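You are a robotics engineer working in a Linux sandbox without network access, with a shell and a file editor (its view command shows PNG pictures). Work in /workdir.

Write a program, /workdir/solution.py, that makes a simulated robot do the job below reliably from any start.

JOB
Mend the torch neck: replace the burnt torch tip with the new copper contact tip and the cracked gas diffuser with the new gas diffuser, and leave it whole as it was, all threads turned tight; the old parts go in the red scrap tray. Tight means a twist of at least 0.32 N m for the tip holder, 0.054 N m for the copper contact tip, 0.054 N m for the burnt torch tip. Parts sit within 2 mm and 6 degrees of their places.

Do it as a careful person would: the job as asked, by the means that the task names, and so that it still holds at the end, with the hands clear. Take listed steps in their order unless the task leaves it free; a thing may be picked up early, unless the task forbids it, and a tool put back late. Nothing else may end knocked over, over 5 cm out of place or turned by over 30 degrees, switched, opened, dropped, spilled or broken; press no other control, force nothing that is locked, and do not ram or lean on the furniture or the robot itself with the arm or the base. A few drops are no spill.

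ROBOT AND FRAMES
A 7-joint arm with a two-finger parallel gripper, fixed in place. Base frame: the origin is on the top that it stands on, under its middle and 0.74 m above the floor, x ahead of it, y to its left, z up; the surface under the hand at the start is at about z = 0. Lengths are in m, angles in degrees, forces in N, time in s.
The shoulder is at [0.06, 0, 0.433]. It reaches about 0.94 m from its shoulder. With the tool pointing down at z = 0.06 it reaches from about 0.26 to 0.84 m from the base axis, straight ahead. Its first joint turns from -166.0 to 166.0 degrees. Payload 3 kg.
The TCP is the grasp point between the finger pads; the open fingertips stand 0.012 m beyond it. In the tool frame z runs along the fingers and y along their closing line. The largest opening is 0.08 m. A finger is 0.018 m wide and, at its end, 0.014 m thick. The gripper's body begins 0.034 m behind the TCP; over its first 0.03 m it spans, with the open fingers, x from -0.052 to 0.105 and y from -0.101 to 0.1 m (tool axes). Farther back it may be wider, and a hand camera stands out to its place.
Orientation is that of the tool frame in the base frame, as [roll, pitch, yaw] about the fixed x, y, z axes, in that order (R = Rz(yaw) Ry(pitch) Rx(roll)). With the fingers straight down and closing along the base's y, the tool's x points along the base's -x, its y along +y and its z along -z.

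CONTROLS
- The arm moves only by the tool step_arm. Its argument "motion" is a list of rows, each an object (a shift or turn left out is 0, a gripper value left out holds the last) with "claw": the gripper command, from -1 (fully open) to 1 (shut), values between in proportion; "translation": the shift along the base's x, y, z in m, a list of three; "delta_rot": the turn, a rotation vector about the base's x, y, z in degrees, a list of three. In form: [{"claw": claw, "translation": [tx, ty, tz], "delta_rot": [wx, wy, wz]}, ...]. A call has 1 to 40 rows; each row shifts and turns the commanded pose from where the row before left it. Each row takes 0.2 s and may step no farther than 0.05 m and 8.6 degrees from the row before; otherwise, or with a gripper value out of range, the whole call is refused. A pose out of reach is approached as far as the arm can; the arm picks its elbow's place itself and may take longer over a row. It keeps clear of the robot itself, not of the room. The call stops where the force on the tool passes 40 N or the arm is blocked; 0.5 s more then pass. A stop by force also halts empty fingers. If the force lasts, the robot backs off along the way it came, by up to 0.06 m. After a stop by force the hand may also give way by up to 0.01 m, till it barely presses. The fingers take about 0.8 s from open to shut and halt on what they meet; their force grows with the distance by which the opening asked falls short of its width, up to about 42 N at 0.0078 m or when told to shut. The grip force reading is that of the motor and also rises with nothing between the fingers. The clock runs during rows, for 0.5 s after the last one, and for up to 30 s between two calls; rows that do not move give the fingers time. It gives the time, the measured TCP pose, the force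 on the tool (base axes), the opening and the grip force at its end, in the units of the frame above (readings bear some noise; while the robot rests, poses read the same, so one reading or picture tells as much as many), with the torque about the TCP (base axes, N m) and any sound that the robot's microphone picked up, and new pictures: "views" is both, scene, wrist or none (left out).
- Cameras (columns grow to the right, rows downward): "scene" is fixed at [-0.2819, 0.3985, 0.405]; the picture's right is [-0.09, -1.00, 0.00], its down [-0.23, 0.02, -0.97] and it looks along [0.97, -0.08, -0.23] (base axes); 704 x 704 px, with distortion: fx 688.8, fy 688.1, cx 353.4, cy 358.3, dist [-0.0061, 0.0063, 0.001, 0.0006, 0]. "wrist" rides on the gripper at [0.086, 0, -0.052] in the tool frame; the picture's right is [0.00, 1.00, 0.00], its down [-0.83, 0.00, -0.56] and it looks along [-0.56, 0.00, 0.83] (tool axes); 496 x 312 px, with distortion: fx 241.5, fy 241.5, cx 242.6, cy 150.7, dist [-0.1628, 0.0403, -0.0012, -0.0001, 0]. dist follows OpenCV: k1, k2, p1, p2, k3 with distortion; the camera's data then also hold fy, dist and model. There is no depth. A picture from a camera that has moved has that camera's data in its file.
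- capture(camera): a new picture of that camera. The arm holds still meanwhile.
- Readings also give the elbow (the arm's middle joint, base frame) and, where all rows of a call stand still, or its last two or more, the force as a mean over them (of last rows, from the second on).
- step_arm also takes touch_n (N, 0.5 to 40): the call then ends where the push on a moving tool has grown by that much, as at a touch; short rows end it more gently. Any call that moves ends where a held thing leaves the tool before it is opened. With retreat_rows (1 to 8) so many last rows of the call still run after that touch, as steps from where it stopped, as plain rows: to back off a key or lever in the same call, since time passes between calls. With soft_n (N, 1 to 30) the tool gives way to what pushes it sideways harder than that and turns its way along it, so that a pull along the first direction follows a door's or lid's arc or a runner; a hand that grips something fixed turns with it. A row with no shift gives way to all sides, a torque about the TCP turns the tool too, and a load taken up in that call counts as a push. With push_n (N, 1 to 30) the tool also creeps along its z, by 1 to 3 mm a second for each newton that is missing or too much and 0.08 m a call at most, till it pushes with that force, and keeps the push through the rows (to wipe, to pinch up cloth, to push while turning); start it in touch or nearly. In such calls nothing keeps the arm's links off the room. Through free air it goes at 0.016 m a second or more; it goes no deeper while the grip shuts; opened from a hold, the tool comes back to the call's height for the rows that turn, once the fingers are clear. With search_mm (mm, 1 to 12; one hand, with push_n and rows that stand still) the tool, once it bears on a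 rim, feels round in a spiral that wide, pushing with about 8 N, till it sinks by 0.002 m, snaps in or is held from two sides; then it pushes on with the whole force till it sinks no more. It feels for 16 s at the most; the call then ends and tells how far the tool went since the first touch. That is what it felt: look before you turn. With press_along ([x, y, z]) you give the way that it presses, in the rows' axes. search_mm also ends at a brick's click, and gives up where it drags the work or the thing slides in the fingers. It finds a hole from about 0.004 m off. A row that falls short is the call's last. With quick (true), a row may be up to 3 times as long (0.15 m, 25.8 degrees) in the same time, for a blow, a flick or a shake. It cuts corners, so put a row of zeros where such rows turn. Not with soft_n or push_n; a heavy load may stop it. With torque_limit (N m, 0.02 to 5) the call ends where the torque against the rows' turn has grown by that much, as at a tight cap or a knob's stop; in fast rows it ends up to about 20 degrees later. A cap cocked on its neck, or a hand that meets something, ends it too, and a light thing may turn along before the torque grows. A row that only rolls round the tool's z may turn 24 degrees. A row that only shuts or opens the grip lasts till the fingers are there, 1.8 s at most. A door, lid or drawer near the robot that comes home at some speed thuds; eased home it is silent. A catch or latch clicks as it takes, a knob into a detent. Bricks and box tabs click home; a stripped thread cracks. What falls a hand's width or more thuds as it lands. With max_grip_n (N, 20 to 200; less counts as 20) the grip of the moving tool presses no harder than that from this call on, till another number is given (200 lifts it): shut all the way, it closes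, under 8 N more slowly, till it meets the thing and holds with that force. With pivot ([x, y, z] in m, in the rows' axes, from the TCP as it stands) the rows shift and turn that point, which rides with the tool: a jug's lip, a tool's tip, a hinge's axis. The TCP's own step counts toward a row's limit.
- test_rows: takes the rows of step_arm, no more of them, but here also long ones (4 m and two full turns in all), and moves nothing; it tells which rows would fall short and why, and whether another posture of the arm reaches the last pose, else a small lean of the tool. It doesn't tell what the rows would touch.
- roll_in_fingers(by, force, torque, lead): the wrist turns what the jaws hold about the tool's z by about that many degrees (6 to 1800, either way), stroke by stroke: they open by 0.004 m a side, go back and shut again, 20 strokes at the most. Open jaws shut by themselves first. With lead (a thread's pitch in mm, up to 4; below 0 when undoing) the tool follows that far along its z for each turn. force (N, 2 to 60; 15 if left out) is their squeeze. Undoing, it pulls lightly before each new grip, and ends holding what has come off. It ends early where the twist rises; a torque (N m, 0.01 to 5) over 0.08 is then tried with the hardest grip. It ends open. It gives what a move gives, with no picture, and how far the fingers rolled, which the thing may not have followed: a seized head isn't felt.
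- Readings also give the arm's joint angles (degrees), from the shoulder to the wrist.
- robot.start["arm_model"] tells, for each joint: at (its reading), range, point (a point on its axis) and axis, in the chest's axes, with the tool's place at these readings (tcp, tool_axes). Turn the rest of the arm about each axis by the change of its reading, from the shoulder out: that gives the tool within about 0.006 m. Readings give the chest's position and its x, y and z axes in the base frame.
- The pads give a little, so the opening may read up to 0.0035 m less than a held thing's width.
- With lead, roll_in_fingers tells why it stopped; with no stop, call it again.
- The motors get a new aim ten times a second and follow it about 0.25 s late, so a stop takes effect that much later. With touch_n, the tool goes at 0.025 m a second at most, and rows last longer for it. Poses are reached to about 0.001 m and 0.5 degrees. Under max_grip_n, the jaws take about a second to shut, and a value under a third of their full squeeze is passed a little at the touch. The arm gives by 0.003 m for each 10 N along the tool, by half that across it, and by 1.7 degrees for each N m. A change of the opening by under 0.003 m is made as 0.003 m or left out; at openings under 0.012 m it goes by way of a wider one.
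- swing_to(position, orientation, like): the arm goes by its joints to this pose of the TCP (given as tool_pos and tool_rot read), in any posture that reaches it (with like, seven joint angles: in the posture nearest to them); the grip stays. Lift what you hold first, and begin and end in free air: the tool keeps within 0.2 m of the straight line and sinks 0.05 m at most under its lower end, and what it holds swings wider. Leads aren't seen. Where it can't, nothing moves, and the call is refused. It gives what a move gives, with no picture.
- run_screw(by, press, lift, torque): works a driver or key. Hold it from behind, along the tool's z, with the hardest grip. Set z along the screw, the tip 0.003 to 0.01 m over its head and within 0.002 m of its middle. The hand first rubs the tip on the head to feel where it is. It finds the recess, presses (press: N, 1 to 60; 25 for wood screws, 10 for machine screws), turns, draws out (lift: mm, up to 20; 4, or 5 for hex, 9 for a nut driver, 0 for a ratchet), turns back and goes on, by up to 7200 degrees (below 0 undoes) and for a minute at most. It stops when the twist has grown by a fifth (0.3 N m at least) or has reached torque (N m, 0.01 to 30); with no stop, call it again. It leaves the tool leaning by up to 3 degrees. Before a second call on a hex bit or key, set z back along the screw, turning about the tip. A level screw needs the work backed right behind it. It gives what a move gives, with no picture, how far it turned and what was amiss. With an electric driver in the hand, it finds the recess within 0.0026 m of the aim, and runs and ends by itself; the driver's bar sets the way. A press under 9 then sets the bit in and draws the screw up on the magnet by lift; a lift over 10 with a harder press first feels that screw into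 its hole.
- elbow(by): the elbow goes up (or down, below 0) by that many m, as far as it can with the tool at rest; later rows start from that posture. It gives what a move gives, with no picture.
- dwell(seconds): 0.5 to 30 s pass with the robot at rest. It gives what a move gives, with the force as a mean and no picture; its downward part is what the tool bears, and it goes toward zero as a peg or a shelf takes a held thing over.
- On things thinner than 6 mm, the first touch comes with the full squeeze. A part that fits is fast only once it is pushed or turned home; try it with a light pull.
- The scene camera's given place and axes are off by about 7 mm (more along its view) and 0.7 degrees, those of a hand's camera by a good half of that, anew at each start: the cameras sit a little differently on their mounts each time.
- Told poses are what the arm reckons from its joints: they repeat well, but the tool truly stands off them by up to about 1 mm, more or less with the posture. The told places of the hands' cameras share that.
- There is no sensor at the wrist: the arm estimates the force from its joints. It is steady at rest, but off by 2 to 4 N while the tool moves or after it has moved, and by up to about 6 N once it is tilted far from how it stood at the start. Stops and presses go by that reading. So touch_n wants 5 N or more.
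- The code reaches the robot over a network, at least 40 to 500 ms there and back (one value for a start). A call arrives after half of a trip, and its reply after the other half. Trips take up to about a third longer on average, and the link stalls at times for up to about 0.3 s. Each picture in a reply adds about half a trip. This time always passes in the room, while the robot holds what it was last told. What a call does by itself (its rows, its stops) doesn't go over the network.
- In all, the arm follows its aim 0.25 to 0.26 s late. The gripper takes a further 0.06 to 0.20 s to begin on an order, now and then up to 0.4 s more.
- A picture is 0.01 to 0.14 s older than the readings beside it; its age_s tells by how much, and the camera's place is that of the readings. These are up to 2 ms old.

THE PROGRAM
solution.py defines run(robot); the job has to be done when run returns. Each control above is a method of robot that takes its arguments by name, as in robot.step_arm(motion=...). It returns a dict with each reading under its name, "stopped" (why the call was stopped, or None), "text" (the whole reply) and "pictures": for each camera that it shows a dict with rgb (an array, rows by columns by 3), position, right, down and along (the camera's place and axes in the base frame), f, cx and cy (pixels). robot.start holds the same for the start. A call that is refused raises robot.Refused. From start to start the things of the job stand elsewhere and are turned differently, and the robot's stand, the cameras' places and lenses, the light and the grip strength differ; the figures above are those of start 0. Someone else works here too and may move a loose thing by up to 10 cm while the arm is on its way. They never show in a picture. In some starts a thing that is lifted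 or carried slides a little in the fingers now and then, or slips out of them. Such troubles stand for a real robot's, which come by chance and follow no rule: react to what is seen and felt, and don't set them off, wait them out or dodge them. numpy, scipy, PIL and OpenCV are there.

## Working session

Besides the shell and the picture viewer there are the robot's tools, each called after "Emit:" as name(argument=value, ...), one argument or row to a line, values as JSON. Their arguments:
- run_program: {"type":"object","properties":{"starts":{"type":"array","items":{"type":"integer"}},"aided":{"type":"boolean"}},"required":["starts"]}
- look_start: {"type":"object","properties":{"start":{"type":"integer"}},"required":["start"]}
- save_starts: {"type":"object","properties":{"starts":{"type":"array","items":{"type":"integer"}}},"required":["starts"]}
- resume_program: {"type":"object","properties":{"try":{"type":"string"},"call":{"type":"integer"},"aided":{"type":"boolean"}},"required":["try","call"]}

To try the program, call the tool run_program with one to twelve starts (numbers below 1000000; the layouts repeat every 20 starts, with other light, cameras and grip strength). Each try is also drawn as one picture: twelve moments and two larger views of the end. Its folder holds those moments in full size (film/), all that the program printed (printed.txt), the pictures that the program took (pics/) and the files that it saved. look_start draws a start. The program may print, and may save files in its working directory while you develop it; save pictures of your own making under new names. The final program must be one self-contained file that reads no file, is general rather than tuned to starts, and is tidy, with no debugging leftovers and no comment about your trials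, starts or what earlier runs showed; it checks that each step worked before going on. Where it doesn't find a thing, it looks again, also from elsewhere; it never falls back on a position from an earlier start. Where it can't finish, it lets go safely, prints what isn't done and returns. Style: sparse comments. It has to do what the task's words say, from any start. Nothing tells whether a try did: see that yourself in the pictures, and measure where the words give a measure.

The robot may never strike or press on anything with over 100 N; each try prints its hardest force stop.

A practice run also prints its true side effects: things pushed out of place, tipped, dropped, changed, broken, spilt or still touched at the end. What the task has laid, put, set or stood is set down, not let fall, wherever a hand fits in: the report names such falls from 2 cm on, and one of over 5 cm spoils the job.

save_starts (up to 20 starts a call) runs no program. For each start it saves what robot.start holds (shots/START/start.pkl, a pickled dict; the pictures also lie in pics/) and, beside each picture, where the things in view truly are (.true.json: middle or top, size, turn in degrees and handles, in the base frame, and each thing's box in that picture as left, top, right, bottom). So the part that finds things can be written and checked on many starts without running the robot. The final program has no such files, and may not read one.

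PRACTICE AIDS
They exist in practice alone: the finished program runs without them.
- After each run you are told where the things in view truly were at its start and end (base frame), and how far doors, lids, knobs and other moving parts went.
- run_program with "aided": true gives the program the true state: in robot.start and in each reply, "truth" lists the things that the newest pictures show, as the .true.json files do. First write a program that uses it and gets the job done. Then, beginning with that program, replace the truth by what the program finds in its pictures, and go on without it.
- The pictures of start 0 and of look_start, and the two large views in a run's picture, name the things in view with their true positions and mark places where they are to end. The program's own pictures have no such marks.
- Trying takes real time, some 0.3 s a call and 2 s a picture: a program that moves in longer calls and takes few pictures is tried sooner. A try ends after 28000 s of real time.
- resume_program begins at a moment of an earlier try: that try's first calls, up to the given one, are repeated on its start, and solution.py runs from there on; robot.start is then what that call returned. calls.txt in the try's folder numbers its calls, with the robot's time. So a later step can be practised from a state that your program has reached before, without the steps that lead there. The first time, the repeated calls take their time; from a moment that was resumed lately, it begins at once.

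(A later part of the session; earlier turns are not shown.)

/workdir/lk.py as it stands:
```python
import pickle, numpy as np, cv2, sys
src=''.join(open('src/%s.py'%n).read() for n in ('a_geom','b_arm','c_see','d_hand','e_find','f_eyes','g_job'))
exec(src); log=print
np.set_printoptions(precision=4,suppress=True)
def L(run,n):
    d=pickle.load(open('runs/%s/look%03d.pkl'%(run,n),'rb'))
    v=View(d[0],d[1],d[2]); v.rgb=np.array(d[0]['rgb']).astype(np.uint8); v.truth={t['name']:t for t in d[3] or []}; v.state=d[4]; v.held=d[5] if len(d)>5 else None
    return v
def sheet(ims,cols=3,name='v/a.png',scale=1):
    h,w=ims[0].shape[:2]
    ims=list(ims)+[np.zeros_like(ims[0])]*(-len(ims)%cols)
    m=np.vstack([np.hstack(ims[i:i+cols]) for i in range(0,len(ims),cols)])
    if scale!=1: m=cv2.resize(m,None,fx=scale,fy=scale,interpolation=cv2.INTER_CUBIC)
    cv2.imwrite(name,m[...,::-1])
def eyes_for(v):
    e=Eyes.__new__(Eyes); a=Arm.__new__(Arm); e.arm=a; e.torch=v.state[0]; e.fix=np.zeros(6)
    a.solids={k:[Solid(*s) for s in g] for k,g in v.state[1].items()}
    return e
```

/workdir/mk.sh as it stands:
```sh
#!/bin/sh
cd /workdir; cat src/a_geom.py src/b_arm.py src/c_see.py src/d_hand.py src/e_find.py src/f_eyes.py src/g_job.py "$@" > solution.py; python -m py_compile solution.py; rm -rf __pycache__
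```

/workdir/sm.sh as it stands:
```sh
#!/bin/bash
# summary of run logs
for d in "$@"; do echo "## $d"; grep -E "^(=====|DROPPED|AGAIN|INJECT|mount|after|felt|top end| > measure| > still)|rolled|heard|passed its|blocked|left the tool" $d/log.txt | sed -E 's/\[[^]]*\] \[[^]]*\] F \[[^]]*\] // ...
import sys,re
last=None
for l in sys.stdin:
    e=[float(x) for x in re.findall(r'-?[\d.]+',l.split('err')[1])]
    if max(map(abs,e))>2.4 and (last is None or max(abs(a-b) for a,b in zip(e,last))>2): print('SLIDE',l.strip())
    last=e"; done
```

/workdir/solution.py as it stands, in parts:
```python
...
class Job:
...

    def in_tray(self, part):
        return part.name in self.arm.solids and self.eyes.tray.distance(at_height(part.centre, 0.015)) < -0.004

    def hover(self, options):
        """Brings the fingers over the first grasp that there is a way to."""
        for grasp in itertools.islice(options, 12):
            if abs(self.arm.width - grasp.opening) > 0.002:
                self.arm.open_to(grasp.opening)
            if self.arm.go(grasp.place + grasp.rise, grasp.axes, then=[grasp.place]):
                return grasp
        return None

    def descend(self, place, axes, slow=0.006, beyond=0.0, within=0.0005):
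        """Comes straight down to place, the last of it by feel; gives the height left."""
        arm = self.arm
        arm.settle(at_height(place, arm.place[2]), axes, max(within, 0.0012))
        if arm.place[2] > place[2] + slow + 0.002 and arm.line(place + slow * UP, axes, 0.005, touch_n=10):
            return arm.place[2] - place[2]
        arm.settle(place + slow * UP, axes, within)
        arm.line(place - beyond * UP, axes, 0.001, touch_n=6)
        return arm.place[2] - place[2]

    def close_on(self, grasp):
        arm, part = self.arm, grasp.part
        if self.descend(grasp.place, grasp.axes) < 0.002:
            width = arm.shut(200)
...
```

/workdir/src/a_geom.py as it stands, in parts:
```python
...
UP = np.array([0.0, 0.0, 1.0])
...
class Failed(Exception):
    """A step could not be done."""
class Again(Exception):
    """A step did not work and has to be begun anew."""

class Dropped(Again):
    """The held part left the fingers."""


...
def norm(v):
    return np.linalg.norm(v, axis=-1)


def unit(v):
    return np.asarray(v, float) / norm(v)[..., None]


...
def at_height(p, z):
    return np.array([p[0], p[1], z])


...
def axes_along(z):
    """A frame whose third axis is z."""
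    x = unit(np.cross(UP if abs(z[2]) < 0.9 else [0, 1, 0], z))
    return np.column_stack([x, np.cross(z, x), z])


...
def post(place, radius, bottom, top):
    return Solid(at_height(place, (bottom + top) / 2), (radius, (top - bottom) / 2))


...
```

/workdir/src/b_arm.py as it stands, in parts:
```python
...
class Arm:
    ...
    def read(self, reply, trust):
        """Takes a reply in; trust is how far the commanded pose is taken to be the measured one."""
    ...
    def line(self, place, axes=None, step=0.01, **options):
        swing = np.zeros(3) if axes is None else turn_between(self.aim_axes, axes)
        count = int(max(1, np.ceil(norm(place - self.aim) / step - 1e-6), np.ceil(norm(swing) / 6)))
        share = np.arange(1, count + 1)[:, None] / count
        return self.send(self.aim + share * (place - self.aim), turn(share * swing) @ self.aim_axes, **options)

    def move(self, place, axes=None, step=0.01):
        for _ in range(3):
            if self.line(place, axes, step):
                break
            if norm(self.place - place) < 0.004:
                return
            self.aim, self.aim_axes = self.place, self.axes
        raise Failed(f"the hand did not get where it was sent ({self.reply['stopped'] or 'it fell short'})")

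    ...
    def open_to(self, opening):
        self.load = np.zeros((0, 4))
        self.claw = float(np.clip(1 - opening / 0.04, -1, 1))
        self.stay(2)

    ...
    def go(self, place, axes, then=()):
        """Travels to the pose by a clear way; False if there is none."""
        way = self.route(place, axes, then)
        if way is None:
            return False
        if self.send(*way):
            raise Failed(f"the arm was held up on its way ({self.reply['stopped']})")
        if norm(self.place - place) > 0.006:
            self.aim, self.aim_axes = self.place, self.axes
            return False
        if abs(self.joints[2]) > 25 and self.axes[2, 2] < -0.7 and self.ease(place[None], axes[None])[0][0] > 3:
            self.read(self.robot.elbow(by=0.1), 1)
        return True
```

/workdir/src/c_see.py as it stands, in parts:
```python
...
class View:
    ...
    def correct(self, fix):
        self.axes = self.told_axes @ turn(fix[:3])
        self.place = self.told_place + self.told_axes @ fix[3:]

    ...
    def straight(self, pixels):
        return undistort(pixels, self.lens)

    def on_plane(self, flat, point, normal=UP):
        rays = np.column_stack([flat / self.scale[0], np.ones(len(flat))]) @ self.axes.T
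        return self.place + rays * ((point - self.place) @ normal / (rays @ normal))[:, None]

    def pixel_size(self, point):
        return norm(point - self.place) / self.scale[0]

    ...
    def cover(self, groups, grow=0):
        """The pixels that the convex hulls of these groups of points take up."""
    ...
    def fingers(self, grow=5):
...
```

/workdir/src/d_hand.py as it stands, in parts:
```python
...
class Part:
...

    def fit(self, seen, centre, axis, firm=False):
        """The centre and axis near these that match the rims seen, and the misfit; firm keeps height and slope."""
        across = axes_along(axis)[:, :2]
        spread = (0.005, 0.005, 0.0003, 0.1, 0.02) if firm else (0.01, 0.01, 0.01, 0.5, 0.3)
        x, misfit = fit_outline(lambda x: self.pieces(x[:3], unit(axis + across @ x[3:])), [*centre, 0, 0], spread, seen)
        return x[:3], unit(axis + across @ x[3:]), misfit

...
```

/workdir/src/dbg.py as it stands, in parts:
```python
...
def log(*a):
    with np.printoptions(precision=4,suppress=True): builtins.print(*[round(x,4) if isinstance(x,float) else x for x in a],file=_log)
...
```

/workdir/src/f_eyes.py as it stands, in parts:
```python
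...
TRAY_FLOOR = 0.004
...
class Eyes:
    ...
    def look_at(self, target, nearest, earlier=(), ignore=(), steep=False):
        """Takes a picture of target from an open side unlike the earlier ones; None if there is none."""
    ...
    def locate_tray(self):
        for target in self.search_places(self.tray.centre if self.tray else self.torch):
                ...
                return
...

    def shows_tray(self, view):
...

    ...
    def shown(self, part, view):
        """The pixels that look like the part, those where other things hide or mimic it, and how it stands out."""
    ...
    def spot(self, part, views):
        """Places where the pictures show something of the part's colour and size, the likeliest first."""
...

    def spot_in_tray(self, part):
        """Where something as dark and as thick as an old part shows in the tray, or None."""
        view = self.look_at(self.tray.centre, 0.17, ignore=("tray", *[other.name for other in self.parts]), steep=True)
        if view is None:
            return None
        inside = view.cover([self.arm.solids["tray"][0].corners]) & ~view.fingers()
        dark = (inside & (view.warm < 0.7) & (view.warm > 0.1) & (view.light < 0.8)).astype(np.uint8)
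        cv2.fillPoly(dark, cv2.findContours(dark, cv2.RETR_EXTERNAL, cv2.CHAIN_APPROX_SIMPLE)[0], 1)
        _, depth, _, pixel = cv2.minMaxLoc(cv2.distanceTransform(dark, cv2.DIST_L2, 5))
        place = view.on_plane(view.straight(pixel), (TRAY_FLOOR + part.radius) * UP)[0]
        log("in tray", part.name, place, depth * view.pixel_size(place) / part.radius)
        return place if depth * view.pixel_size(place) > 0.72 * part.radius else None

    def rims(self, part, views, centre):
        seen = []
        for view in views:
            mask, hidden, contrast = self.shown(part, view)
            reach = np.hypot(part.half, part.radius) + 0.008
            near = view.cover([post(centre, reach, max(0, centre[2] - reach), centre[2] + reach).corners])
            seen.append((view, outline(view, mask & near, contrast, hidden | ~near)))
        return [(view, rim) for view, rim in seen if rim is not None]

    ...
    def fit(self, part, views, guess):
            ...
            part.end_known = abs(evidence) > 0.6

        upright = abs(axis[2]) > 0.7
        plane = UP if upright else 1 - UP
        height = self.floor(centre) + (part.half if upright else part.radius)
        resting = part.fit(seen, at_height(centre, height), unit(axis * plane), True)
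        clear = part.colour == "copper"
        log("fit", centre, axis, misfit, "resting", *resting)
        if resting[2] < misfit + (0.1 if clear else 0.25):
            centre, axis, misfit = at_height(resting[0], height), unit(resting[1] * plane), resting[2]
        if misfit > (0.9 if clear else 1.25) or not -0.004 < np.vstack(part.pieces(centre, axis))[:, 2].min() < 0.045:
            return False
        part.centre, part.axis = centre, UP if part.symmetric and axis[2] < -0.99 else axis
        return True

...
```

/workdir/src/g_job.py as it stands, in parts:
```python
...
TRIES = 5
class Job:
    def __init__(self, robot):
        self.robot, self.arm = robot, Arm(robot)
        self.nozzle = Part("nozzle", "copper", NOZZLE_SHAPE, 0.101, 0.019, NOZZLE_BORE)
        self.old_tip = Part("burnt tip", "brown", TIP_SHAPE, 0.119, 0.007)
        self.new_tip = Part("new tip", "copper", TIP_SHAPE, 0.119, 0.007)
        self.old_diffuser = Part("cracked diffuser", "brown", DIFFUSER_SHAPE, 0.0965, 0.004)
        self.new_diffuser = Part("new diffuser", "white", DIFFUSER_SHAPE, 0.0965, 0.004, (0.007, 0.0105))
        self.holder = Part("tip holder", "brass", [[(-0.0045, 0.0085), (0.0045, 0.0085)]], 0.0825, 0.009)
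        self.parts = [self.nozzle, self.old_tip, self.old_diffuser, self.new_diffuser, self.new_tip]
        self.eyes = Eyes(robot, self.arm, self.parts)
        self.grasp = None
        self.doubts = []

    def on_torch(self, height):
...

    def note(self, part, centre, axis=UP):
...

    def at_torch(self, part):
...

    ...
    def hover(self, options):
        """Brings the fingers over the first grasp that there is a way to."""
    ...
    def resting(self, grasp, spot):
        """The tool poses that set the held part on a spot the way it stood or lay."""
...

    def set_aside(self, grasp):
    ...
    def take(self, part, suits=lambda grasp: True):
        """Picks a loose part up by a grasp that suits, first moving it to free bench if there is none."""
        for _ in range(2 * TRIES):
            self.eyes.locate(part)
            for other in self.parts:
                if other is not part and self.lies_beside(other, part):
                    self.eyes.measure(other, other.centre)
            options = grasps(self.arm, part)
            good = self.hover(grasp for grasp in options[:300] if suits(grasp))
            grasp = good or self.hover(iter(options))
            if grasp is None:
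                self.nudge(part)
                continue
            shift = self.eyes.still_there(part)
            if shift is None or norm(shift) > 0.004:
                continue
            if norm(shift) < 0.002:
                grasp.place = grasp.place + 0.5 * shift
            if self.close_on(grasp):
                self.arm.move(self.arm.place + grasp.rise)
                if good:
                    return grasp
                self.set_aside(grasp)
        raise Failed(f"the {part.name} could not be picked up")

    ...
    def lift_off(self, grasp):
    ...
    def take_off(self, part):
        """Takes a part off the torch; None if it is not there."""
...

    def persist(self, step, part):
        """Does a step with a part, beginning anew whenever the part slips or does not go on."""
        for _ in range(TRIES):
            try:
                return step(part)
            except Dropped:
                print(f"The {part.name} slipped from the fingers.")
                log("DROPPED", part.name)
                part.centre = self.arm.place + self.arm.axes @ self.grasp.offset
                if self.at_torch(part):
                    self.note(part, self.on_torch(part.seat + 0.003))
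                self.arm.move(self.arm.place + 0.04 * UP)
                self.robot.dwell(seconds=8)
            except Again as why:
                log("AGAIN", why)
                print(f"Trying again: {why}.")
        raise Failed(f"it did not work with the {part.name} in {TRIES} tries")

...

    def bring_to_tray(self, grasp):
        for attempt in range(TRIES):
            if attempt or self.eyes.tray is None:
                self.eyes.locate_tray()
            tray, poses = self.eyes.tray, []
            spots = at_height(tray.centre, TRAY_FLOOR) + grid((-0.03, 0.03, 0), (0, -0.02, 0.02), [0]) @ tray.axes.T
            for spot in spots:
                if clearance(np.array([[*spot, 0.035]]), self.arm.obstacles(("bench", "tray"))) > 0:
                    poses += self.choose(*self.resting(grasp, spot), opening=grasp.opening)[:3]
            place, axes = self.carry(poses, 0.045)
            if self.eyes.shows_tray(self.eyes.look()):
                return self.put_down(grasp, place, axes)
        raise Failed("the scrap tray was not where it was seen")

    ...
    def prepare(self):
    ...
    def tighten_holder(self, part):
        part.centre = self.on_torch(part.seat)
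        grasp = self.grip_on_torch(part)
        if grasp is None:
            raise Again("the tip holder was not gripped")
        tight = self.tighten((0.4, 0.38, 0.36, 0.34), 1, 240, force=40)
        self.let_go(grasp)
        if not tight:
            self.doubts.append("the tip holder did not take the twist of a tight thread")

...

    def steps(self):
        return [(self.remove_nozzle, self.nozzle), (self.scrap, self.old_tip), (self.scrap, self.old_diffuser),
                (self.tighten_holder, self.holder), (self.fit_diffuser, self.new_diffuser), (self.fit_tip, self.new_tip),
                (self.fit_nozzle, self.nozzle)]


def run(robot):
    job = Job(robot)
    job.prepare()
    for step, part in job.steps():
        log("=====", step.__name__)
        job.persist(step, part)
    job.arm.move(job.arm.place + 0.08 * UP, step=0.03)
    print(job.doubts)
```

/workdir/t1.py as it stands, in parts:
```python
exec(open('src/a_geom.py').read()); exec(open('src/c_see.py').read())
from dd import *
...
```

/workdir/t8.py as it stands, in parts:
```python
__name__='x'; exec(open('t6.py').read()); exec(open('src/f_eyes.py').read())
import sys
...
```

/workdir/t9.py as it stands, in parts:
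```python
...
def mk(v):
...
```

```bash
cd /workdir && cp -r src src_v2 && python - <<'EOF'
import re
p='src/d_hand.py'; s=open(p).read()
s=s.replace('''    def fit(self, seen, centre, axis, firm=False):
        """The centre and axis near these that match the rims seen, and the misfit; firm keeps height and slope."""
        across = axes_along(axis)[:, :2]
        spread = (0.005, 0.005, 0.0003, 0.1, 0.02) if firm else (0.01, 0.01, 0.01, 0.5, 0.3)
''','''    def fit(self, seen, centre, axis, firm=False):
        """The centre and axis near these that match the rims seen, and the misfit; firm keeps height and slope."""
        across = axes_along(axis)[:, :2]
        spread = (0.005, 0.005, 0, 0.15 * (abs(axis[2]) < 0.9), 0) if firm else (0.01, 0.01, 0.01, 0.5, 0.3)
''')
open(p,'w').write(s)
EOF
python t9.py 2>&1 | cut -c1-220
```

```text
017_start8 burnt tip [0.372 0.309 0.011] -27.0 115
  spots [[], [445, 0, 505], [1], [2]]
fit [0.3716 0.3102 0.0109] [-0.4557 -0.7748 -0.4381] 0.9667355352964194 resting [0.3725 0.3118 0.0057] [-0.4843 -0.8749  0.    ] 1.2298207980111169
  err [-0.4122  1.1808 -0.1281] [-0.4557 -0.7748 -0.4381] -120.0
017_start9 burnt tip [0.38  0.537 0.014] 49.0 90
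  spots [[1], [0], [1], [0]]
fit [0.3813 0.5371 0.015 ] [-0.7577  0.6515  0.0379] 0.7949699905319539 resting [0.381  0.5371 0.0137] [-0.7605  0.6493  0.    ] 0.8379127603945332
  err [ 1.0177  0.1246 -0.3   ] [-0.7605  0.6493  0.    ] 140.0
016_start6 burnt tip [0.503 0.38  0.006] -142.0 90
  spots [[4], [4], [4], [1]]
fit [0.5028 0.3796 0.0057] [ 0.6318 -0.775  -0.0172] 0.7565810041717025 resting [0.5028 0.3796 0.0057] [ 0.6286 -0.7777  0.    ] 0.7631920130700968
  err [-0.221  -0.3696 -0.3   ] [ 0.6286 -0.7777  0.    ] -51.0
016_start7 burnt tip [0.452 0.233 0.006] 147.0 90
  spots [[3], [3], [1], [2]]
fit [0.4512 0.2334 0.0064] [ 0.5487  0.836  -0.003 ] 0.5903314361110459 resting [0.4509 0.2333 0.0057] [0.5502 0.835  0.    ] 0.690252392528969
  err [-1.1423  0.2644 -0.3   ] [0.5502 0.835  0.    ] 57.0
018_start11 cracked diffuser [ 0.411 -0.251  0.01 ] 150.0 0
  spots [[1], [0], [1], [0]]
fit [ 0.4099 -0.2514  0.0096] [-0.012  -0.0216  0.9997] 0.8771057540871341 resting [ 0.4099 -0.2514  0.0095] [0. 0. 1.] 0.8747171747946987
  err [-1.0524 -0.4026 -0.5   ] [0. 0. 1.] 0.0
014_start2 new tip [0.502 0.455 0.006] 14.0 90
  spots [[3], [7], [5]]
fit [0.5027 0.4539 0.0069] [-0.9681 -0.2503  0.0085] 0.398831394924828 resting [0.5025 0.4545 0.0057] [-0.9696 -0.2447  0.    ] 0.6833733172695817
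  err [ 0.6752 -1.1166  0.9077] [-0.9681 -0.2503  0.0085] -166.0
014_start2 nozzle [0.382 0.321 0.014] 48.0 90
  spots [[5], [9], [4], [6]]
fit [0.3817 0.3206 0.0133] [-0.7409  0.6716  0.0045] 0.44524811796332836 resting [0.3816 0.3207 0.0135] [-0.7404  0.6722  0.    ] 0.44778614527518457
  err [-0.4241 -0.2711 -0.5   ] [-0.7404  0.6722  0.    ] 138.0
014_start2 new diffuser [0.43  0.607 0.01 ] -55.0 0
  spots [[2, 94], [0], [0]]
  err [ 0.0328 -0.54   -0.5   ] [0. 0. 1.] 0.0
```

```bash
cd /workdir && python - <<'EOF'
p='src/f_eyes.py'; s=open(p).read()
s=s.replace('''        if resting[2] < misfit + (0.1 if clear else 0.25):
            centre, axis, misfit = at_height(resting[0], height), unit(resting[1] * plane), resting[2]
''','''        if resting[2] < misfit + 0.12 or (abs(centre[2] - height) < 0.002 and norm(axis - resting[1]) < 0.1):
            centre, axis = resting[:2]
''')
s=s.replace('''        view = self.look_at(self.tray.centre, 0.17, ignore=("tray", *[other.name for other in self.parts]), steep=True)
        if view is None:
            return None
''','''        self.locate_tray()
        view = self.look_at(self.tray.centre, 0.17, ignore=("tray", *[other.name for other in self.parts]), steep=True)
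        if view is None:
            return None
''') if False else s
open(p,'w').write(s)

p='src/a_geom.py'; s=open(p).read()
s=s.replace('''class Dropped(Again):''','''class Blocked(Again):
    """The arm did not get where it was sent."""


class Dropped(Again):''')
open(p,'w').write(s)

p='src/b_arm.py'; s=open(p).read()
s=s.replace('raise Failed(f"the hand did not get','raise Blocked(f"the hand did not get').replace('raise Failed(f"the arm was held up','raise Blocked(f"the arm was held up')
open(p,'w').write(s)

p='src/g_job.py'; s=open(p).read()
s=s.replace("grasp = good or self.hover(iter(options))","grasp = good or self.hover(options)")
a=s.index("    def persist("); b=s.index("    def bring_to_tray(")
s=s[:a]+'''    def clear_hand(self):
        """Draws the hand up out of whatever it is at, and sets down what it holds."""
        arm = self.arm
        if not arm.holding and 0.003 < arm.width and arm.claw == 1:
            arm.open_to(arm.width + 0.008)
        arm.line(arm.place + 0.04 * UP, step=0.005, touch_n=15)
        if arm.holding:
            if norm((arm.place - self.eyes.torch)[:2]) < 0.04:
                self.lift_off(self.grasp)
            self.set_aside(self.grasp)

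    def persist(self, step, part):
        """Does a step with a part, beginning anew whenever the part slips or does not go on."""
        for attempt in range(TRIES):
            try:
                if attempt:
                    self.clear_hand()
                return step(part)
            except Dropped:
                print(f"The {part.name} slipped from the fingers.")
                log("DROPPED", part.name)
                part.centre = self.arm.place + self.arm.axes @ self.grasp.offset
                if self.at_torch(part):
                    self.note(part, self.on_torch(part.seat + 0.003))
                self.robot.dwell(seconds=8)
            except Again as why:
                log("AGAIN", why)
                print(f"Trying again: {why}.")
        raise Failed(f"it did not work with the {part.name} in {TRIES} tries")

    def scrap(self, part):
        grasp = self.take_off(part)
        if grasp is None and self.eyes.in_tray(part):
            return
        self.bring_to_tray(grasp or self.take(part))
        if not self.eyes.in_tray(part):
            raise Again(f"the {part.name} does not show in the tray")

'''+s[b:]
a=s.index("    def steps(")
s=s[:a]+'''    def steps(self):
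        return [("take the nozzle off", self.remove_nozzle, self.nozzle),
                ("put the burnt tip in the scrap tray", self.scrap, self.old_tip),
                ("put the cracked diffuser in the scrap tray", self.scrap, self.old_diffuser),
                ("make sure that the tip holder is tight", self.tighten_holder, self.holder),
                ("put the new diffuser on", self.fit_diffuser, self.new_diffuser),
                ("screw the new tip in", self.fit_tip, self.new_tip),
                ("press the nozzle back on", self.fit_nozzle, self.nozzle)]

    def work(self, undone):
        """Does the steps in their order and strikes them from undone; one that the rest does not need may be left."""
        self.prepare()
        for words, step, part in self.steps():
            log("=====", step.__name__)
            try:
                self.persist(step, part)
                undone.remove(words)
            except Failed as why:
                if step == self.tighten_holder or step == self.scrap and not self.at_torch(part):
                    print(f"Going on, though {why}.")
                    self.clear_hand()
                else:
                    raise

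    def finish(self):
        arm = self.arm
        try:
            self.clear_hand()
        except (Failed, Again, self.robot.Refused):
            if arm.holding:
                arm.line(at_height(arm.place, 0), step=0.004, touch_n=6)
                arm.open_to(arm.width + 0.01)
        arm.line(at_height(arm.place, max(arm.place[2], 0.24)), step=0.02)


def run(robot):
    job = Job(robot)
    undone = [words for words, _, _ in job.steps()]
    try:
        job.work(undone)
    except (Failed, Again, robot.Refused) as why:
        print(f"Stopping: {why}.")
    job.finish()
    print("Not done: " + "; ".join(undone) + "." if undone else "The torch neck is mended.")
'''
s=s.replace('''        if not tight:
            self.doubts.append("the tip holder did not take the twist of a tight thread")''','''        if not tight:
            raise Failed("the tip holder did not take the twist of a tight thread")''').replace("        self.doubts = []\n","")
open(p,'w').write(s)

p='src/f_eyes.py'; s=open(p).read()
a=s.index("    def spot_in_tray("); b=s.index("    def rims(")
s=s[:a]+'''    def in_tray(self, part):
        """Whether something as dark and as thick as this old part shows in the tray; if so, notes it there."""
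        through = ("tray", *[other.name for other in self.parts])
        views = []
        for _ in range(2):
            view = self.tray and self.look_at(self.tray.centre, 0.17, views, through, steep=True)
            if not (view and self.shows_tray(view)):
                self.locate_tray()
                view = self.look_at(self.tray.centre, 0.17, views, through, steep=True)
            if view is None:
                break
            views.append(view)
            inside = view.cover([self.arm.solids["tray"][0].corners]) & ~view.fingers()
            dark = (inside & (view.warm < 0.7) & (view.warm > 0.1) & (view.light < 0.8)).astype(np.uint8)
            cv2.fillPoly(dark, cv2.findContours(dark, cv2.RETR_EXTERNAL, cv2.CHAIN_APPROX_SIMPLE)[0], 1)
            _, depth, _, pixel = cv2.minMaxLoc(cv2.distanceTransform(dark, cv2.DIST_L2, 5))
            place = view.on_plane(view.straight(pixel), (TRAY_FLOOR + part.radius) * UP)[0]
            log("in tray", part.name, place, depth * view.pixel_size(place) / part.radius)
            if depth * view.pixel_size(place) > 0.72 * part.radius:
                part.centre = place
                self.arm.solids[part.name] = [post(place, part.half, 0, 0.025)]
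                return True
        return False

'''+s[b:]
open(p,'w').write(s)
EOF
cat > mk.sh <<'EOF'
#!/bin/sh
cd /workdir
if [ $# -eq 0 ]; then cat src/a_geom.py src/b_arm.py src/c_see.py src/d_hand.py src/e_find.py src/f_eyes.py src/g_job.py | grep -vE '^\s*log\(' > solution.py
else cat src/a_geom.py src/b_arm.py src/c_see.py src/d_hand.py src/e_find.py src/f_eyes.py src/g_job.py "$@" > solution.py; fi
python -m py_compile solution.py; rm -rf __pycache__
EOF
sed -i 's/|top end|/|top end|in tray|/' sm.sh
./mk.sh src/dbg.py; python t9.py 2>&1 | grep -E "err|NO FIT"
```

```text
  err [-0.4122  1.1808 -0.1281] [-0.4557 -0.7748 -0.4381] -120.0
  err [ 1.0177  0.1246 -0.3   ] [-0.7605  0.6493  0.    ] 140.0
  err [-0.221  -0.3696 -0.3   ] [ 0.6286 -0.7777  0.    ] -51.0
  err [-1.1423  0.2644 -0.3   ] [0.5502 0.835  0.    ] 57.0
  err [-1.0524 -0.4026 -0.5   ] [0. 0. 1.] 0.0
  err [ 0.4756 -0.5315 -0.3   ] [-0.9696 -0.2447  0.    ] -166.0
  err [-0.4241 -0.2711 -0.5   ] [-0.7404  0.6722  0.    ] 138.0
  err [ 0.0328 -0.54   -0.5   ] [0. 0. 1.] 0.0
```

Emit:
run_program(
  starts=[12,13,15,17],
  aided=true,
)

```text
start 12: the program ran to its end; ended at 621 s after 210 calls; force stops 0; side effects: none; picture: runs/019_start12/film.png
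truly, at the start (base frame, m): new gas diffuser middle [0.656, 0.109, 0.01], turned -66.0 degrees; copper contact tip middle [0.622, 0.217, 0.006], turned 43.0 degrees; copper torch nozzle middle [0.55, 0.1, 0.101], turned 0.0 degrees; burnt torch tip middle [0.55, 0.1, 0.119], turned 0.0 degrees; scrap top [0.34, 0.09, 0.004], turned 0.0 degrees; red scrap tray middle [0.34, 0.09, 0.015], turned 0.0 degrees
truly, at the end (base frame, m): copper contact tip middle [0.55, 0.1, 0.119], turned -115.0 degrees; copper torch nozzle middle [0.551, 0.1, 0.101], turned 60.0 degrees; burnt torch tip middle [0.311, 0.091, 0.023], turned 30.0 degrees; cracked gas diffuser middle [0.371, 0.09, 0.014], turned 40.0 degrees; scrap top [0.34, 0.09, 0.004], turned 0.0 degrees; torch leaflet middle [0.531, 0.358, 0.133], turned 2.0 degrees; red scrap tray middle [0.34, 0.09, 0.015], turned 0.0 degrees
The torch neck is mended.

start 13: the program ran to its end; ended at 265 s after 91 calls; force stops 0; side effects: none; picture: runs/019_start13/film.png
truly, at the start (base frame, m): new gas diffuser middle [0.419, 0.299, 0.01], turned 44.0 degrees; copper contact tip middle [0.694, 0.163, 0.006], turned -143.0 degrees; copper torch nozzle middle [0.6, 0.1, 0.101], turned 180.0 degrees; burnt torch tip middle [0.6, 0.1, 0.119], turned 180.0 degrees; scrap top [0.81, 0.11, 0.004], turned 180.0 degrees; torch leaflet middle [0.514, -0.134, 0.133], turned 170.0 degrees
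truly, at the end (base frame, m): neck insulator middle [0.6, 0.1, 0.07], turned 180.0 degrees; new gas diffuser middle [0.419, 0.299, 0.01], turned 44.0 degrees; tip holder middle [0.6, 0.1, 0.093], turned -180.0 degrees; copper contact tip middle [0.694, 0.163, 0.006], turned -143.0 degrees; copper torch nozzle middle [0.439, 0.279, 0.039], turned -90.0 degrees; burnt torch tip middle [0.781, 0.107, 0.023], turned 123.0 degrees; cracked gas diffuser middle [0.599, 0.279, 0.01], turned 28.0 degrees; scrap top [0.81, 0.11, 0.004], turned 180.0 degrees; red scrap tray middle [0.81, 0.11, 0.015], turned 180.0 degrees; torch leaflet middle [0.514, -0.134, 0.133], turned 170.0 degrees
Stopping: there was no clear way for the hand.
Not done: put the cracked diffuser in the scrap tray; make sure that the tip holder is tight; put the new diffuser on; screw the new tip in; press the nozzle back on.

start 15: the program ran to its end; ended at 621 s after 201 calls; force stops 0; side effects: none; picture: runs/019_start15/film.png
truly, at the start (base frame, m): new gas diffuser middle [0.682, 0.202, 0.01], turned -35.0 degrees; copper contact tip middle [0.496, 0.186, 0.011], turned -139.0 degrees; copper torch nozzle middle [0.566, 0.212, 0.101], turned -135.0 degrees; scrap top [0.707, 0.368, 0.004], turned -135.0 degrees
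truly, at the end (base frame, m): copper contact tip middle [0.566, 0.212, 0.119], turned 97.0 degrees; copper torch nozzle middle [0.566, 0.213, 0.101], turned -58.0 degrees; burnt torch tip middle [0.686, 0.349, 0.023], turned -144.0 degrees; cracked gas diffuser middle [0.715, 0.405, 0.014], turned -155.0 degrees; scrap top [0.708, 0.368, 0.004], turned -135.0 degrees; torch leaflet middle [0.798, 0.064, 0.133], turned -143.0 degrees; red scrap tray middle [0.708, 0.368, 0.015], turned -135.0 degrees
The torch neck is mended.

start 17: the program ran to its end; ended at 592 s after 208 calls; force stops 0; side effects: none; picture: runs/019_start17/film.png
truly, at the start (base frame, m): new gas diffuser middle [0.448, 0.029, 0.01], turned -25.0 degrees; copper contact tip middle [0.704, 0.214, 0.006], turned -131.0 degrees; copper torch nozzle middle [0.6, 0.2, 0.101], turned 0.0 degrees; scrap top [0.39, 0.19, 0.004], turned 0.0 degrees; red scrap tray middle [0.39, 0.19, 0.015], turned 0.0 degrees
truly, at the end (base frame, m): copper contact tip middle [0.6, 0.2, 0.119], turned -71.0 degrees; copper torch nozzle middle [0.601, 0.201, 0.101], turned 40.0 degrees; burnt torch tip middle [0.361, 0.191, 0.023], turned 20.0 degrees; cracked gas diffuser middle [0.421, 0.192, 0.014], turned 10.0 degrees; scrap top [0.39, 0.19, 0.004], turned 0.0 degrees; torch leaflet middle [0.649, 0.46, 0.133], turned 19.0 degrees; red scrap tray middle [0.39, 0.19, 0.015], turned 0.0 degrees
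The torch neck is mended.
```

```bash
cd /workdir && ./sm.sh runs/019_start* | cut -c1-900; tail -42 runs/019_start13/log.txt | cut -c1-200
```

```text
## runs/019_start12
| remove_nozzle| .42 zle>take_off>lift_off>move t 65.2 w 0.0264 heard: pop
 scrap| .57 crap>take_off>unscrew>roll t 157.4 w 0.0189 -900.0 | .59 crap>take_off>unscrew>roll t 203.2 w 0.0109 -620.0 OFF|in tray burnt tip [0.3088 0.0922 0.0097] 0.9044
 scrap|in tray cracked diffuser [0.3721 0.0906 0.0145] 1.0333
 tighten_holder| .98 ighten_holder>tighten>roll t 287.2 w 0.0295 12.0 TWIST
 fit_diffuser|@new diffuser True [0.6565 0.109 0.0095] [0. 0. 1.] |@[ 0.0005 -0.0004 0. ] |mount left 0.0|felt 0.108 0.0005
 fit_tip|@new tip True [0.6925 0.1636 0.0057] [-0.9478 -0.3189 0. ] |@[ 0.0003 -0.0006 0. ] |mount left -0.0005|after search -0.0005|top end 0.0004| .163 fit_tip>tighten>roll t 470.3 w 0.0192 900.0 | .164 fit_tip>tighten>roll t 515.9 w 0.0192 546.0 TWIST| .165 fit_tip>tighten>roll t 527.4 w 0.0192 2.0 TWIST|felt 0.138 0.0004
 fit_nozzle|@nozzle True [ 0.4506 -0.0999 0.0391] [0. 0. 1.] |@[ 0.0002 -0.0001 0. ] |mount left 0.0083| .198 fit_nozzle>press t 597.6 w 0.026 heard: snap|felt 0.14 0.0004|
SLIDE TRUE odif [0.371, 0.09, 0.017] yaw 40.0 tilt 1 inhand err [0.6 0.1 8.9]
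## runs/019_start13
| remove_nozzle| .44 zle>take_off>lift_off>move t 66.2 w 0.0268 heard: pop
 scrap| .57 crap>take_off>unscrew>roll t 158.7 w 0.0189 -900.0 | .59 crap>take_off>unscrew>roll t 203.4 w 0.0109 -570.0 OFF|in tray burnt tip [0.7749 0.106 0.0097] 0.9129
 scrap|
## runs/019_start15
| remove_nozzle| .43 e_nozzle>take_off>lift_off t 57.7 w 0.0266 heard: pop
 scrap| .59 crap>take_off>unscrew>roll t 151.8 w 0.019 -900.0 | .61 crap>take_off>unscrew>roll t 196.6 w 0.0107 -580.0 OFF|in tray burnt tip [0.6812 0.3455 0.0097] 0.9736
 scrap|in tray cracked diffuser [0.7143 0.4063 0.0145] 1.0347
 tighten_holder| .94 ighten_holder>tighten>roll t 272.5 w 0.0294 59.0 TWIST
 fit_diffuser|@new diffuser True [0.681 0.2033 0.0095] [0. 0. 1.] |@[-0.0006 0.0004 0. ] |mount left -0.0003|felt 0.108 0.0007
 fit_tip|@new tip True [0.4951 0.1864 0.0111] [-0.7006 -0.5629 -0.4385] |@[-0.0001 0.0001 0. ] |mount left 0.001|after search 0.001|top end -0.0008| .160 fit_tip>tighten>roll t 473.1 w 0.0192 900.0 | .161 fit_tip>tighten>roll t 525.2 w 0.0187 511.0 TWIST| .162 fit_tip>tighten>roll t 538.3 w 0.0192 22.0 TWIST|felt 0.138 0.0007
 fit_nozzle|@nozzle True [0.4057 0.2931 0.0393] [0. 0. 1.] |@[-0.0004 0. 0. ] |mount left 0.013| .190 fit_nozzle>press t 601.5 w 0.0262 heard: snap|felt 0.14 0.0009|
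SLIDE TRUE otip [0.566, 0.212, 0.137] yaw -94.0 tilt 0 inhand err [0.3 0.2 4.4]
## runs/019_start17
| remove_nozzle| .39 zle>take_off>lift_off>move t 57.8 w 0.0264 heard: pop
 scrap| .54 crap>take_off>unscrew>roll t 148.6 w 0.0189 -900.0 | .56 crap>take_off>unscrew>roll t 194.4 w 0.0109 -610.0 OFF|in tray burnt tip [0.3566 0.1923 0.0097] 0.8154
 scrap|in tray cracked diffuser [0.4215 0.1926 0.0145] 1.016
 tighten_holder| .93 ighten_holder>tighten>roll t 278.2 w 0.0285 84.0 TWIST
 fit_diffuser|@new diffuser True [0.4474 0.0295 0.0095] [0. 0. 1.] |@[ 0.0004 -0.0005 0. ] |mount left 0.0002|felt 0.108 0.0004
 fit_tip|@new tip True [0.7038 0.2146 0.0057] [0.646 0.7633 0. ] |@[ 0.0001 -0.0001 0. ] |mount left 0.0012|after search 0.0012|top end 0.0004| .163 fit_tip>tighten>roll t 446.8 w 0.0192 900.0 | .164 fit_tip>tighten>roll t 492.6 w 0.0192 525.0 TWIST| .165 fit_tip>tighten>roll t 505.3 w 0.0192 22.0 TWIST|felt 0.138 0.0006
 fit_nozzle|@nozzle True [ 0.5799 -0.0187 0.039 ] [0. 0. 1.] |@[-0.0002 -0.0002 0. ] |mount left 0.015| .196 fit_nozzle>press t 571.1 w 0.0267 heard: snap|felt 0.14 0.0008|
  .62 rap>take_off>lift_off>move t 207.7 [0.5998, 0.1005, 0.1477] [180, 1, 61] F [-0.4, -0.4, -0.2] w 0.0109
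  .63 rap>bring_to_tray>carry>go t 212.9 [0.7812, 0.1078, 0.0746] [180, 1, 1] F [0.9, -0.1, -0.3] w 0.0109
     TRUE otip [0.781, 0.107, 0.068] yaw 123.0 tilt 0 inhand err [-0.2  0.8 -0.4]
  .64 rap>bring_to_tray>carry>go t 214.2 [0.7807, 0.1082, 0.0747] [180, 1, 1] F [-0.8, -0.2, 0.5] w 0.0109 out of reach, approached as far as the arm can: row 1
     TRUE otip [0.781, 0.108, 0.068] yaw 123.0 tilt 0 inhand err [ 0.3  0.2 -0.3]
  look 15 [-3, 64, 16, 73, -21, 46, -162]
tray 56867 0.9727 0.0
  .66 g_to_tray>put_down>descend t 216.6 [0.7814, 0.1069, 0.0418] [180, 1, 1] F [-0.8, -0.2, -0.1] w 0.0109
     TRUE otip [0.781, 0.107, 0.035] yaw 123.0 tilt 0 inhand err [-0.4 -0.1 -0.2]
  .67 g_to_tray>put_down>descend t 220.6 [0.7816, 0.1072, 0.0303] [180, 1, 1] F [-0.1, -0.5, 0.5] w 0.0109 stopped in row 17: TOUCH
     TRUE otip [0.782, 0.107, 0.023] yaw 123.0 tilt 0 inhand err [0.4 0.2 0.3]
     TRUE red scrap tray [0.81, 0.11, 0.015] yaw -180.0 tilt 0
  .68 own>release>let_go>open_to t 221.9 [0.7811, 0.107, 0.0302] [180, 1, 1] F [0.1, -0.1, 0.4] w 0.026
     TRUE otip [0.781, 0.107, 0.023] yaw 123.0 tilt 0
     TRUE red scrap tray [0.81, 0.11, 0.015] yaw 180.0 tilt 0
  .69 t_down>release>let_go>move t 223.3 [0.7806, 0.1068, 0.0674] [180, 1, 1] F [0.7, 0.2, -0.3] w 0.026
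  .70 scrap>in_tray>look_at>go t 225.7 [0.774, 0.1078, 0.0967] [-180, -30, 0] F [0.2, -0.4, -0.2] w 0.026
  look 16 [10, 55, -6, 97, -35, -2, -137]
tray 34567 0.939 0.0
in tray burnt tip [0.7749 0.106  0.0097] 0.9129
===== scrap
  .72 rip_on_torch>hover>open_to t 228.4 [0.7741, 0.1075, 0.0968] [-180, -30, 0] F [0.4, -0.7, -0.2] w 0.0349
  .73 off>grip_on_torch>hover>go t 230.8 [0.5988, 0.0992, 0.1329] [-180, 0, 0] F [0.5, -0.4, 0.0] w 0.0349
 > hover cracked diffuser off [ 0.    -0.     0.004] along [ 0.  0. -1.] open 0.035 4.5s
  .74 _on_torch>close_on>descend t 232.6 [0.6, 0.0991, 0.106] [-180, 0, 0] F [0.3, -0.3, 0.6] w 0.0349
  .75 ch>close_on>descend>settle t 233.5 [0.5999, 0.0989, 0.1061] [-180, 0, 0] F [0.4, -0.3, 0.6] w 0.0349
  .76 ch>close_on>descend>settle t 234.3 [0.5984, 0.0993, 0.106] [-180, 0, 0] F [0.2, 0.1, 0.3] w 0.0349
  .77 ch>close_on>descend>settle t 235.2 [0.5999, 0.0991, 0.1072] [180, 0, 0] F [-0.7, 0.1, -0.1] w 0.0349
  .78 ch>close_on>descend>settle t 236.0 [0.5991, 0.0996, 0.1058] [-180, 0, 0] F [-0.5, 0.1, 0.5] w 0.0349
  .79 _on_torch>close_on>descend t 237.9 [0.599, 0.0991, 0.1015] [-180, 0, 0] F [-0.5, 0.5, 0.5] w 0.0349
  .80 rip_on_torch>close_on>shut t 239.8 [0.5994, 0.0993, 0.101] [180, 0, 0] F [0.3, 1.0, 0.6] w 0.0203
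  .81 scrap>take_off>lift_off t 241.8 [0.5991, 0.0993, 0.1128] [180, 0, 0] F [0.9, 3.1, -1.1] w 0.0203
  .82 rap>take_off>lift_off>move t 243.3 [0.5991, 0.0983, 0.1352] [180, 0, 0] F [0.2, -0.9, -0.6] w 0.0203
  .83 ule>>run>finish>clear_hand t 245.8 [0.5992, 0.0981, 0.1754] [180, 0, 0] F [0.6, 0.2, -0.2] w 0.0203
  .84 finish>clear_hand>lift_off t 247.8 [0.5991, 0.0978, 0.1874] [180, 0, 0] F [-0.7, 0.8, -1.2] w 0.0203
  .85 h>clear_hand>lift_off>move t 248.7 [0.5991, 0.0979, 0.1873] [180, 0, 0] F [-0.7, 0.9, -1.2] w 0.0203
  .86 ar_hand>set_aside>carry>go t 254.3 [0.5992, 0.2796, 0.0491] [-180, 0, -150] F [-0.5, -0.6, 0.0] w 0.0203
  .87 set_aside>put_down>descend t 255.9 [0.5987, 0.2795, 0.0257] [-180, 0, -150] F [-0.2, -0.2, -0.3] w 0.0203
  .88 set_aside>put_down>descend t 259.8 [0.5995, 0.2797, 0.0132] [-180, 0, -150] F [-1.5, -0.2, 1.0] w 0.0203 stopped in row 16: TOUCH
  .89 own>release>let_go>open_to t 261.0 [0.5994, 0.2797, 0.0132] [-180, 0, -150] F [-1.4, -0.1, 0.9] w 0.0352
  .90 t_down>release>let_go>move t 262.5 [0.5994, 0.2797, 0.0443] [-180, 0, -150] F [-0.6, 0.2, -1.1] w 0.0352
  .91 n_code><module>>run>finish t 265.1 [0.5984, 0.2791, 0.2397] [180, 0, -150] F [-0.4, -0.2, 1.2] w 0.0352
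```

View /workdir/runs/019_start13/film.png

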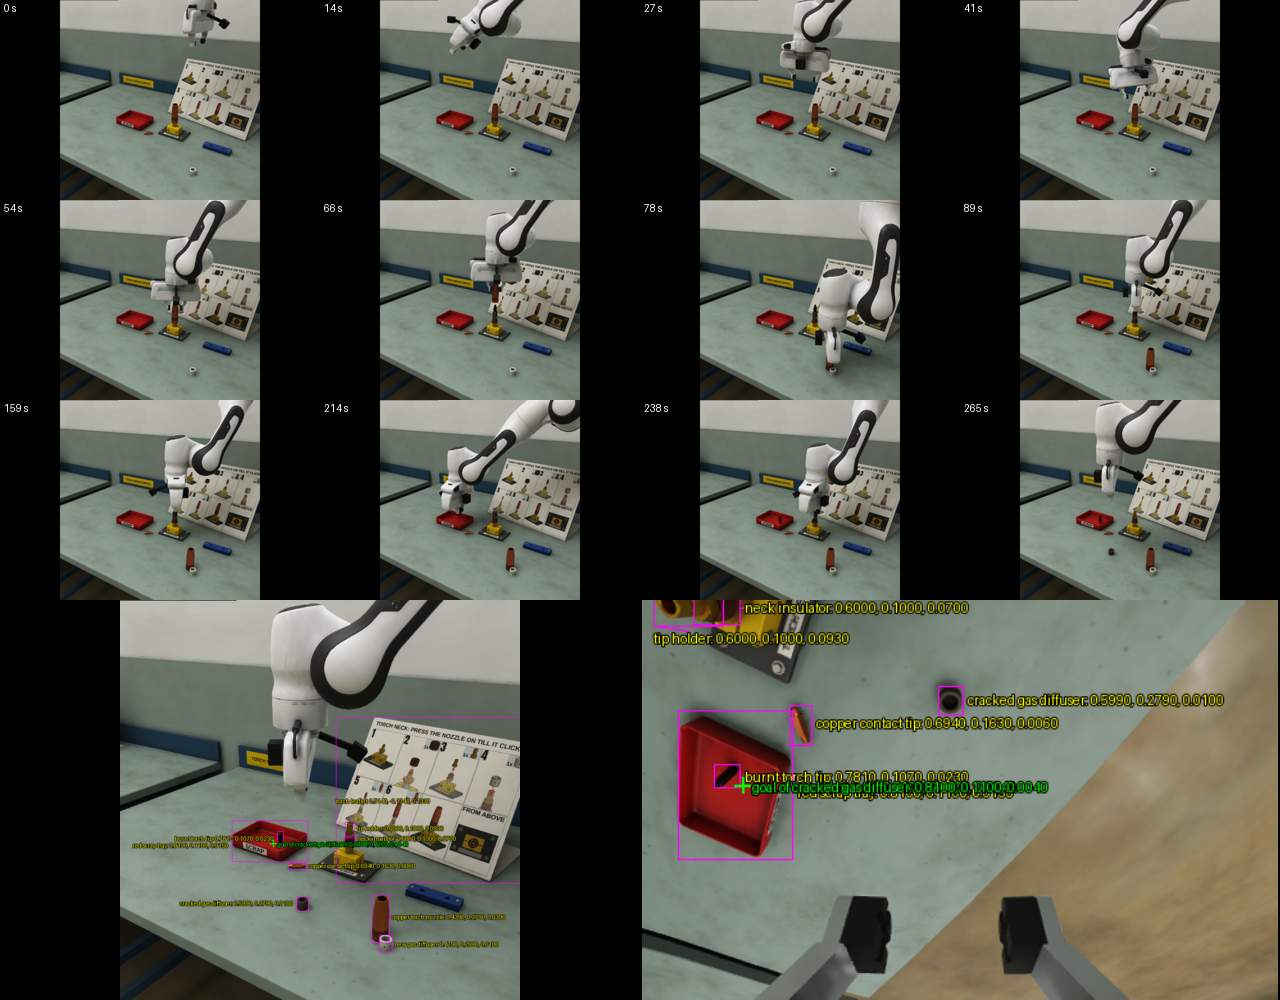

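```bash
cd /workdir && cat > t10.py <<'EOF'
from t9 import *
run=sys.argv[1]
vs=[L(run,n) for n in range(1,6)]
last=L(run,15); e,P=mk(last)
for k in ('nozzle','burnt tip','cracked diffuser','new tip','new diffuser'): print(k, k in e.arm.solids and e.arm.solids[k][0].centre)
ims=[]
for v in vs:
    v.correct(np.zeros(6))
    m,h,c=e.shown(P['new diffuser'],v); im=v.rgb.copy(); im[m]=(255,0,255); im[h]//=2; ims.append(im)
    print(e.spot(P['new diffuser'],[v]))
sheet(ims)
EOF
python t10.py 019_start13; head -12 runs/019_start13/log.txt | cut -c1-150
```

```text
nozzle [0.4402 0.2796 0.0388]
burnt tip False
cracked diffuser [0.5993 0.0993 0.0965]
new tip [0.6946 0.1608 0.0123]
new diffuser [0.6932 0.167  0.01  ]
[array([0.4214, 0.2983, 0.01  ])]
[array([0.4134, 0.3085, 0.01  ]), array([0.6939, 0.1727, 0.01  ])]
[array([0.7011, 0.1771, 0.01  ])]
[]
[array([0.4125, 0.3111, 0.01  ]), array([0.6092, 0.1407, 0.01  ])]
  .0 n>_jinit>__init__>__init__ t 0.0 [0.5316, 0.0613, 0.3963] [180, 0, 180] F [0.0, 0.0, 0.0] w 0.08
     TRUE DIF [0.419, 0.299, 0.01] yaw 44.0 tilt 0
     TRUE TIP [0.694, 0.163, 0.006] yaw -143.0 tilt 90
     TRUE NOZ [0.6, 0.1, 0.101] yaw 180.0 tilt 0
     TRUE otip [0.6, 0.1, 0.119] yaw 180.0 tilt 0
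     TRUE torch leaflet [0.514, -0.134, 0.133] yaw 170.0 tilt 0
  .1 epare>survey>find_torch>go t 2.3 [0.3534, 0.0678, 0.3794] [180, 0, -169] F [0.7, -0.2, -0.8] w 0.08
  look 1 [10, -43, 3, 165, 3, 58, 0]
  .3 ey>find_torch>look_down>go t 8.3 [0.5549, 0.0873, 0.3609] [-180, -12, 10] F [-0.2, 0.0, -1.1] w 0.08
     TRUE red scrap tray [0.81, 0.11, 0.015] yaw 180.0 tilt 0
  .4 ey>find_torch>look_down>go t 9.3 [0.5549, 0.0871, 0.3611] [-180, -12, 10] F [-0.1, -0.1, -1.0] w 0.08 out of reach, approached as far as the arm 
     TRUE odif [0.6, 0.1, 0.097] yaw 180.0 tilt 0
```

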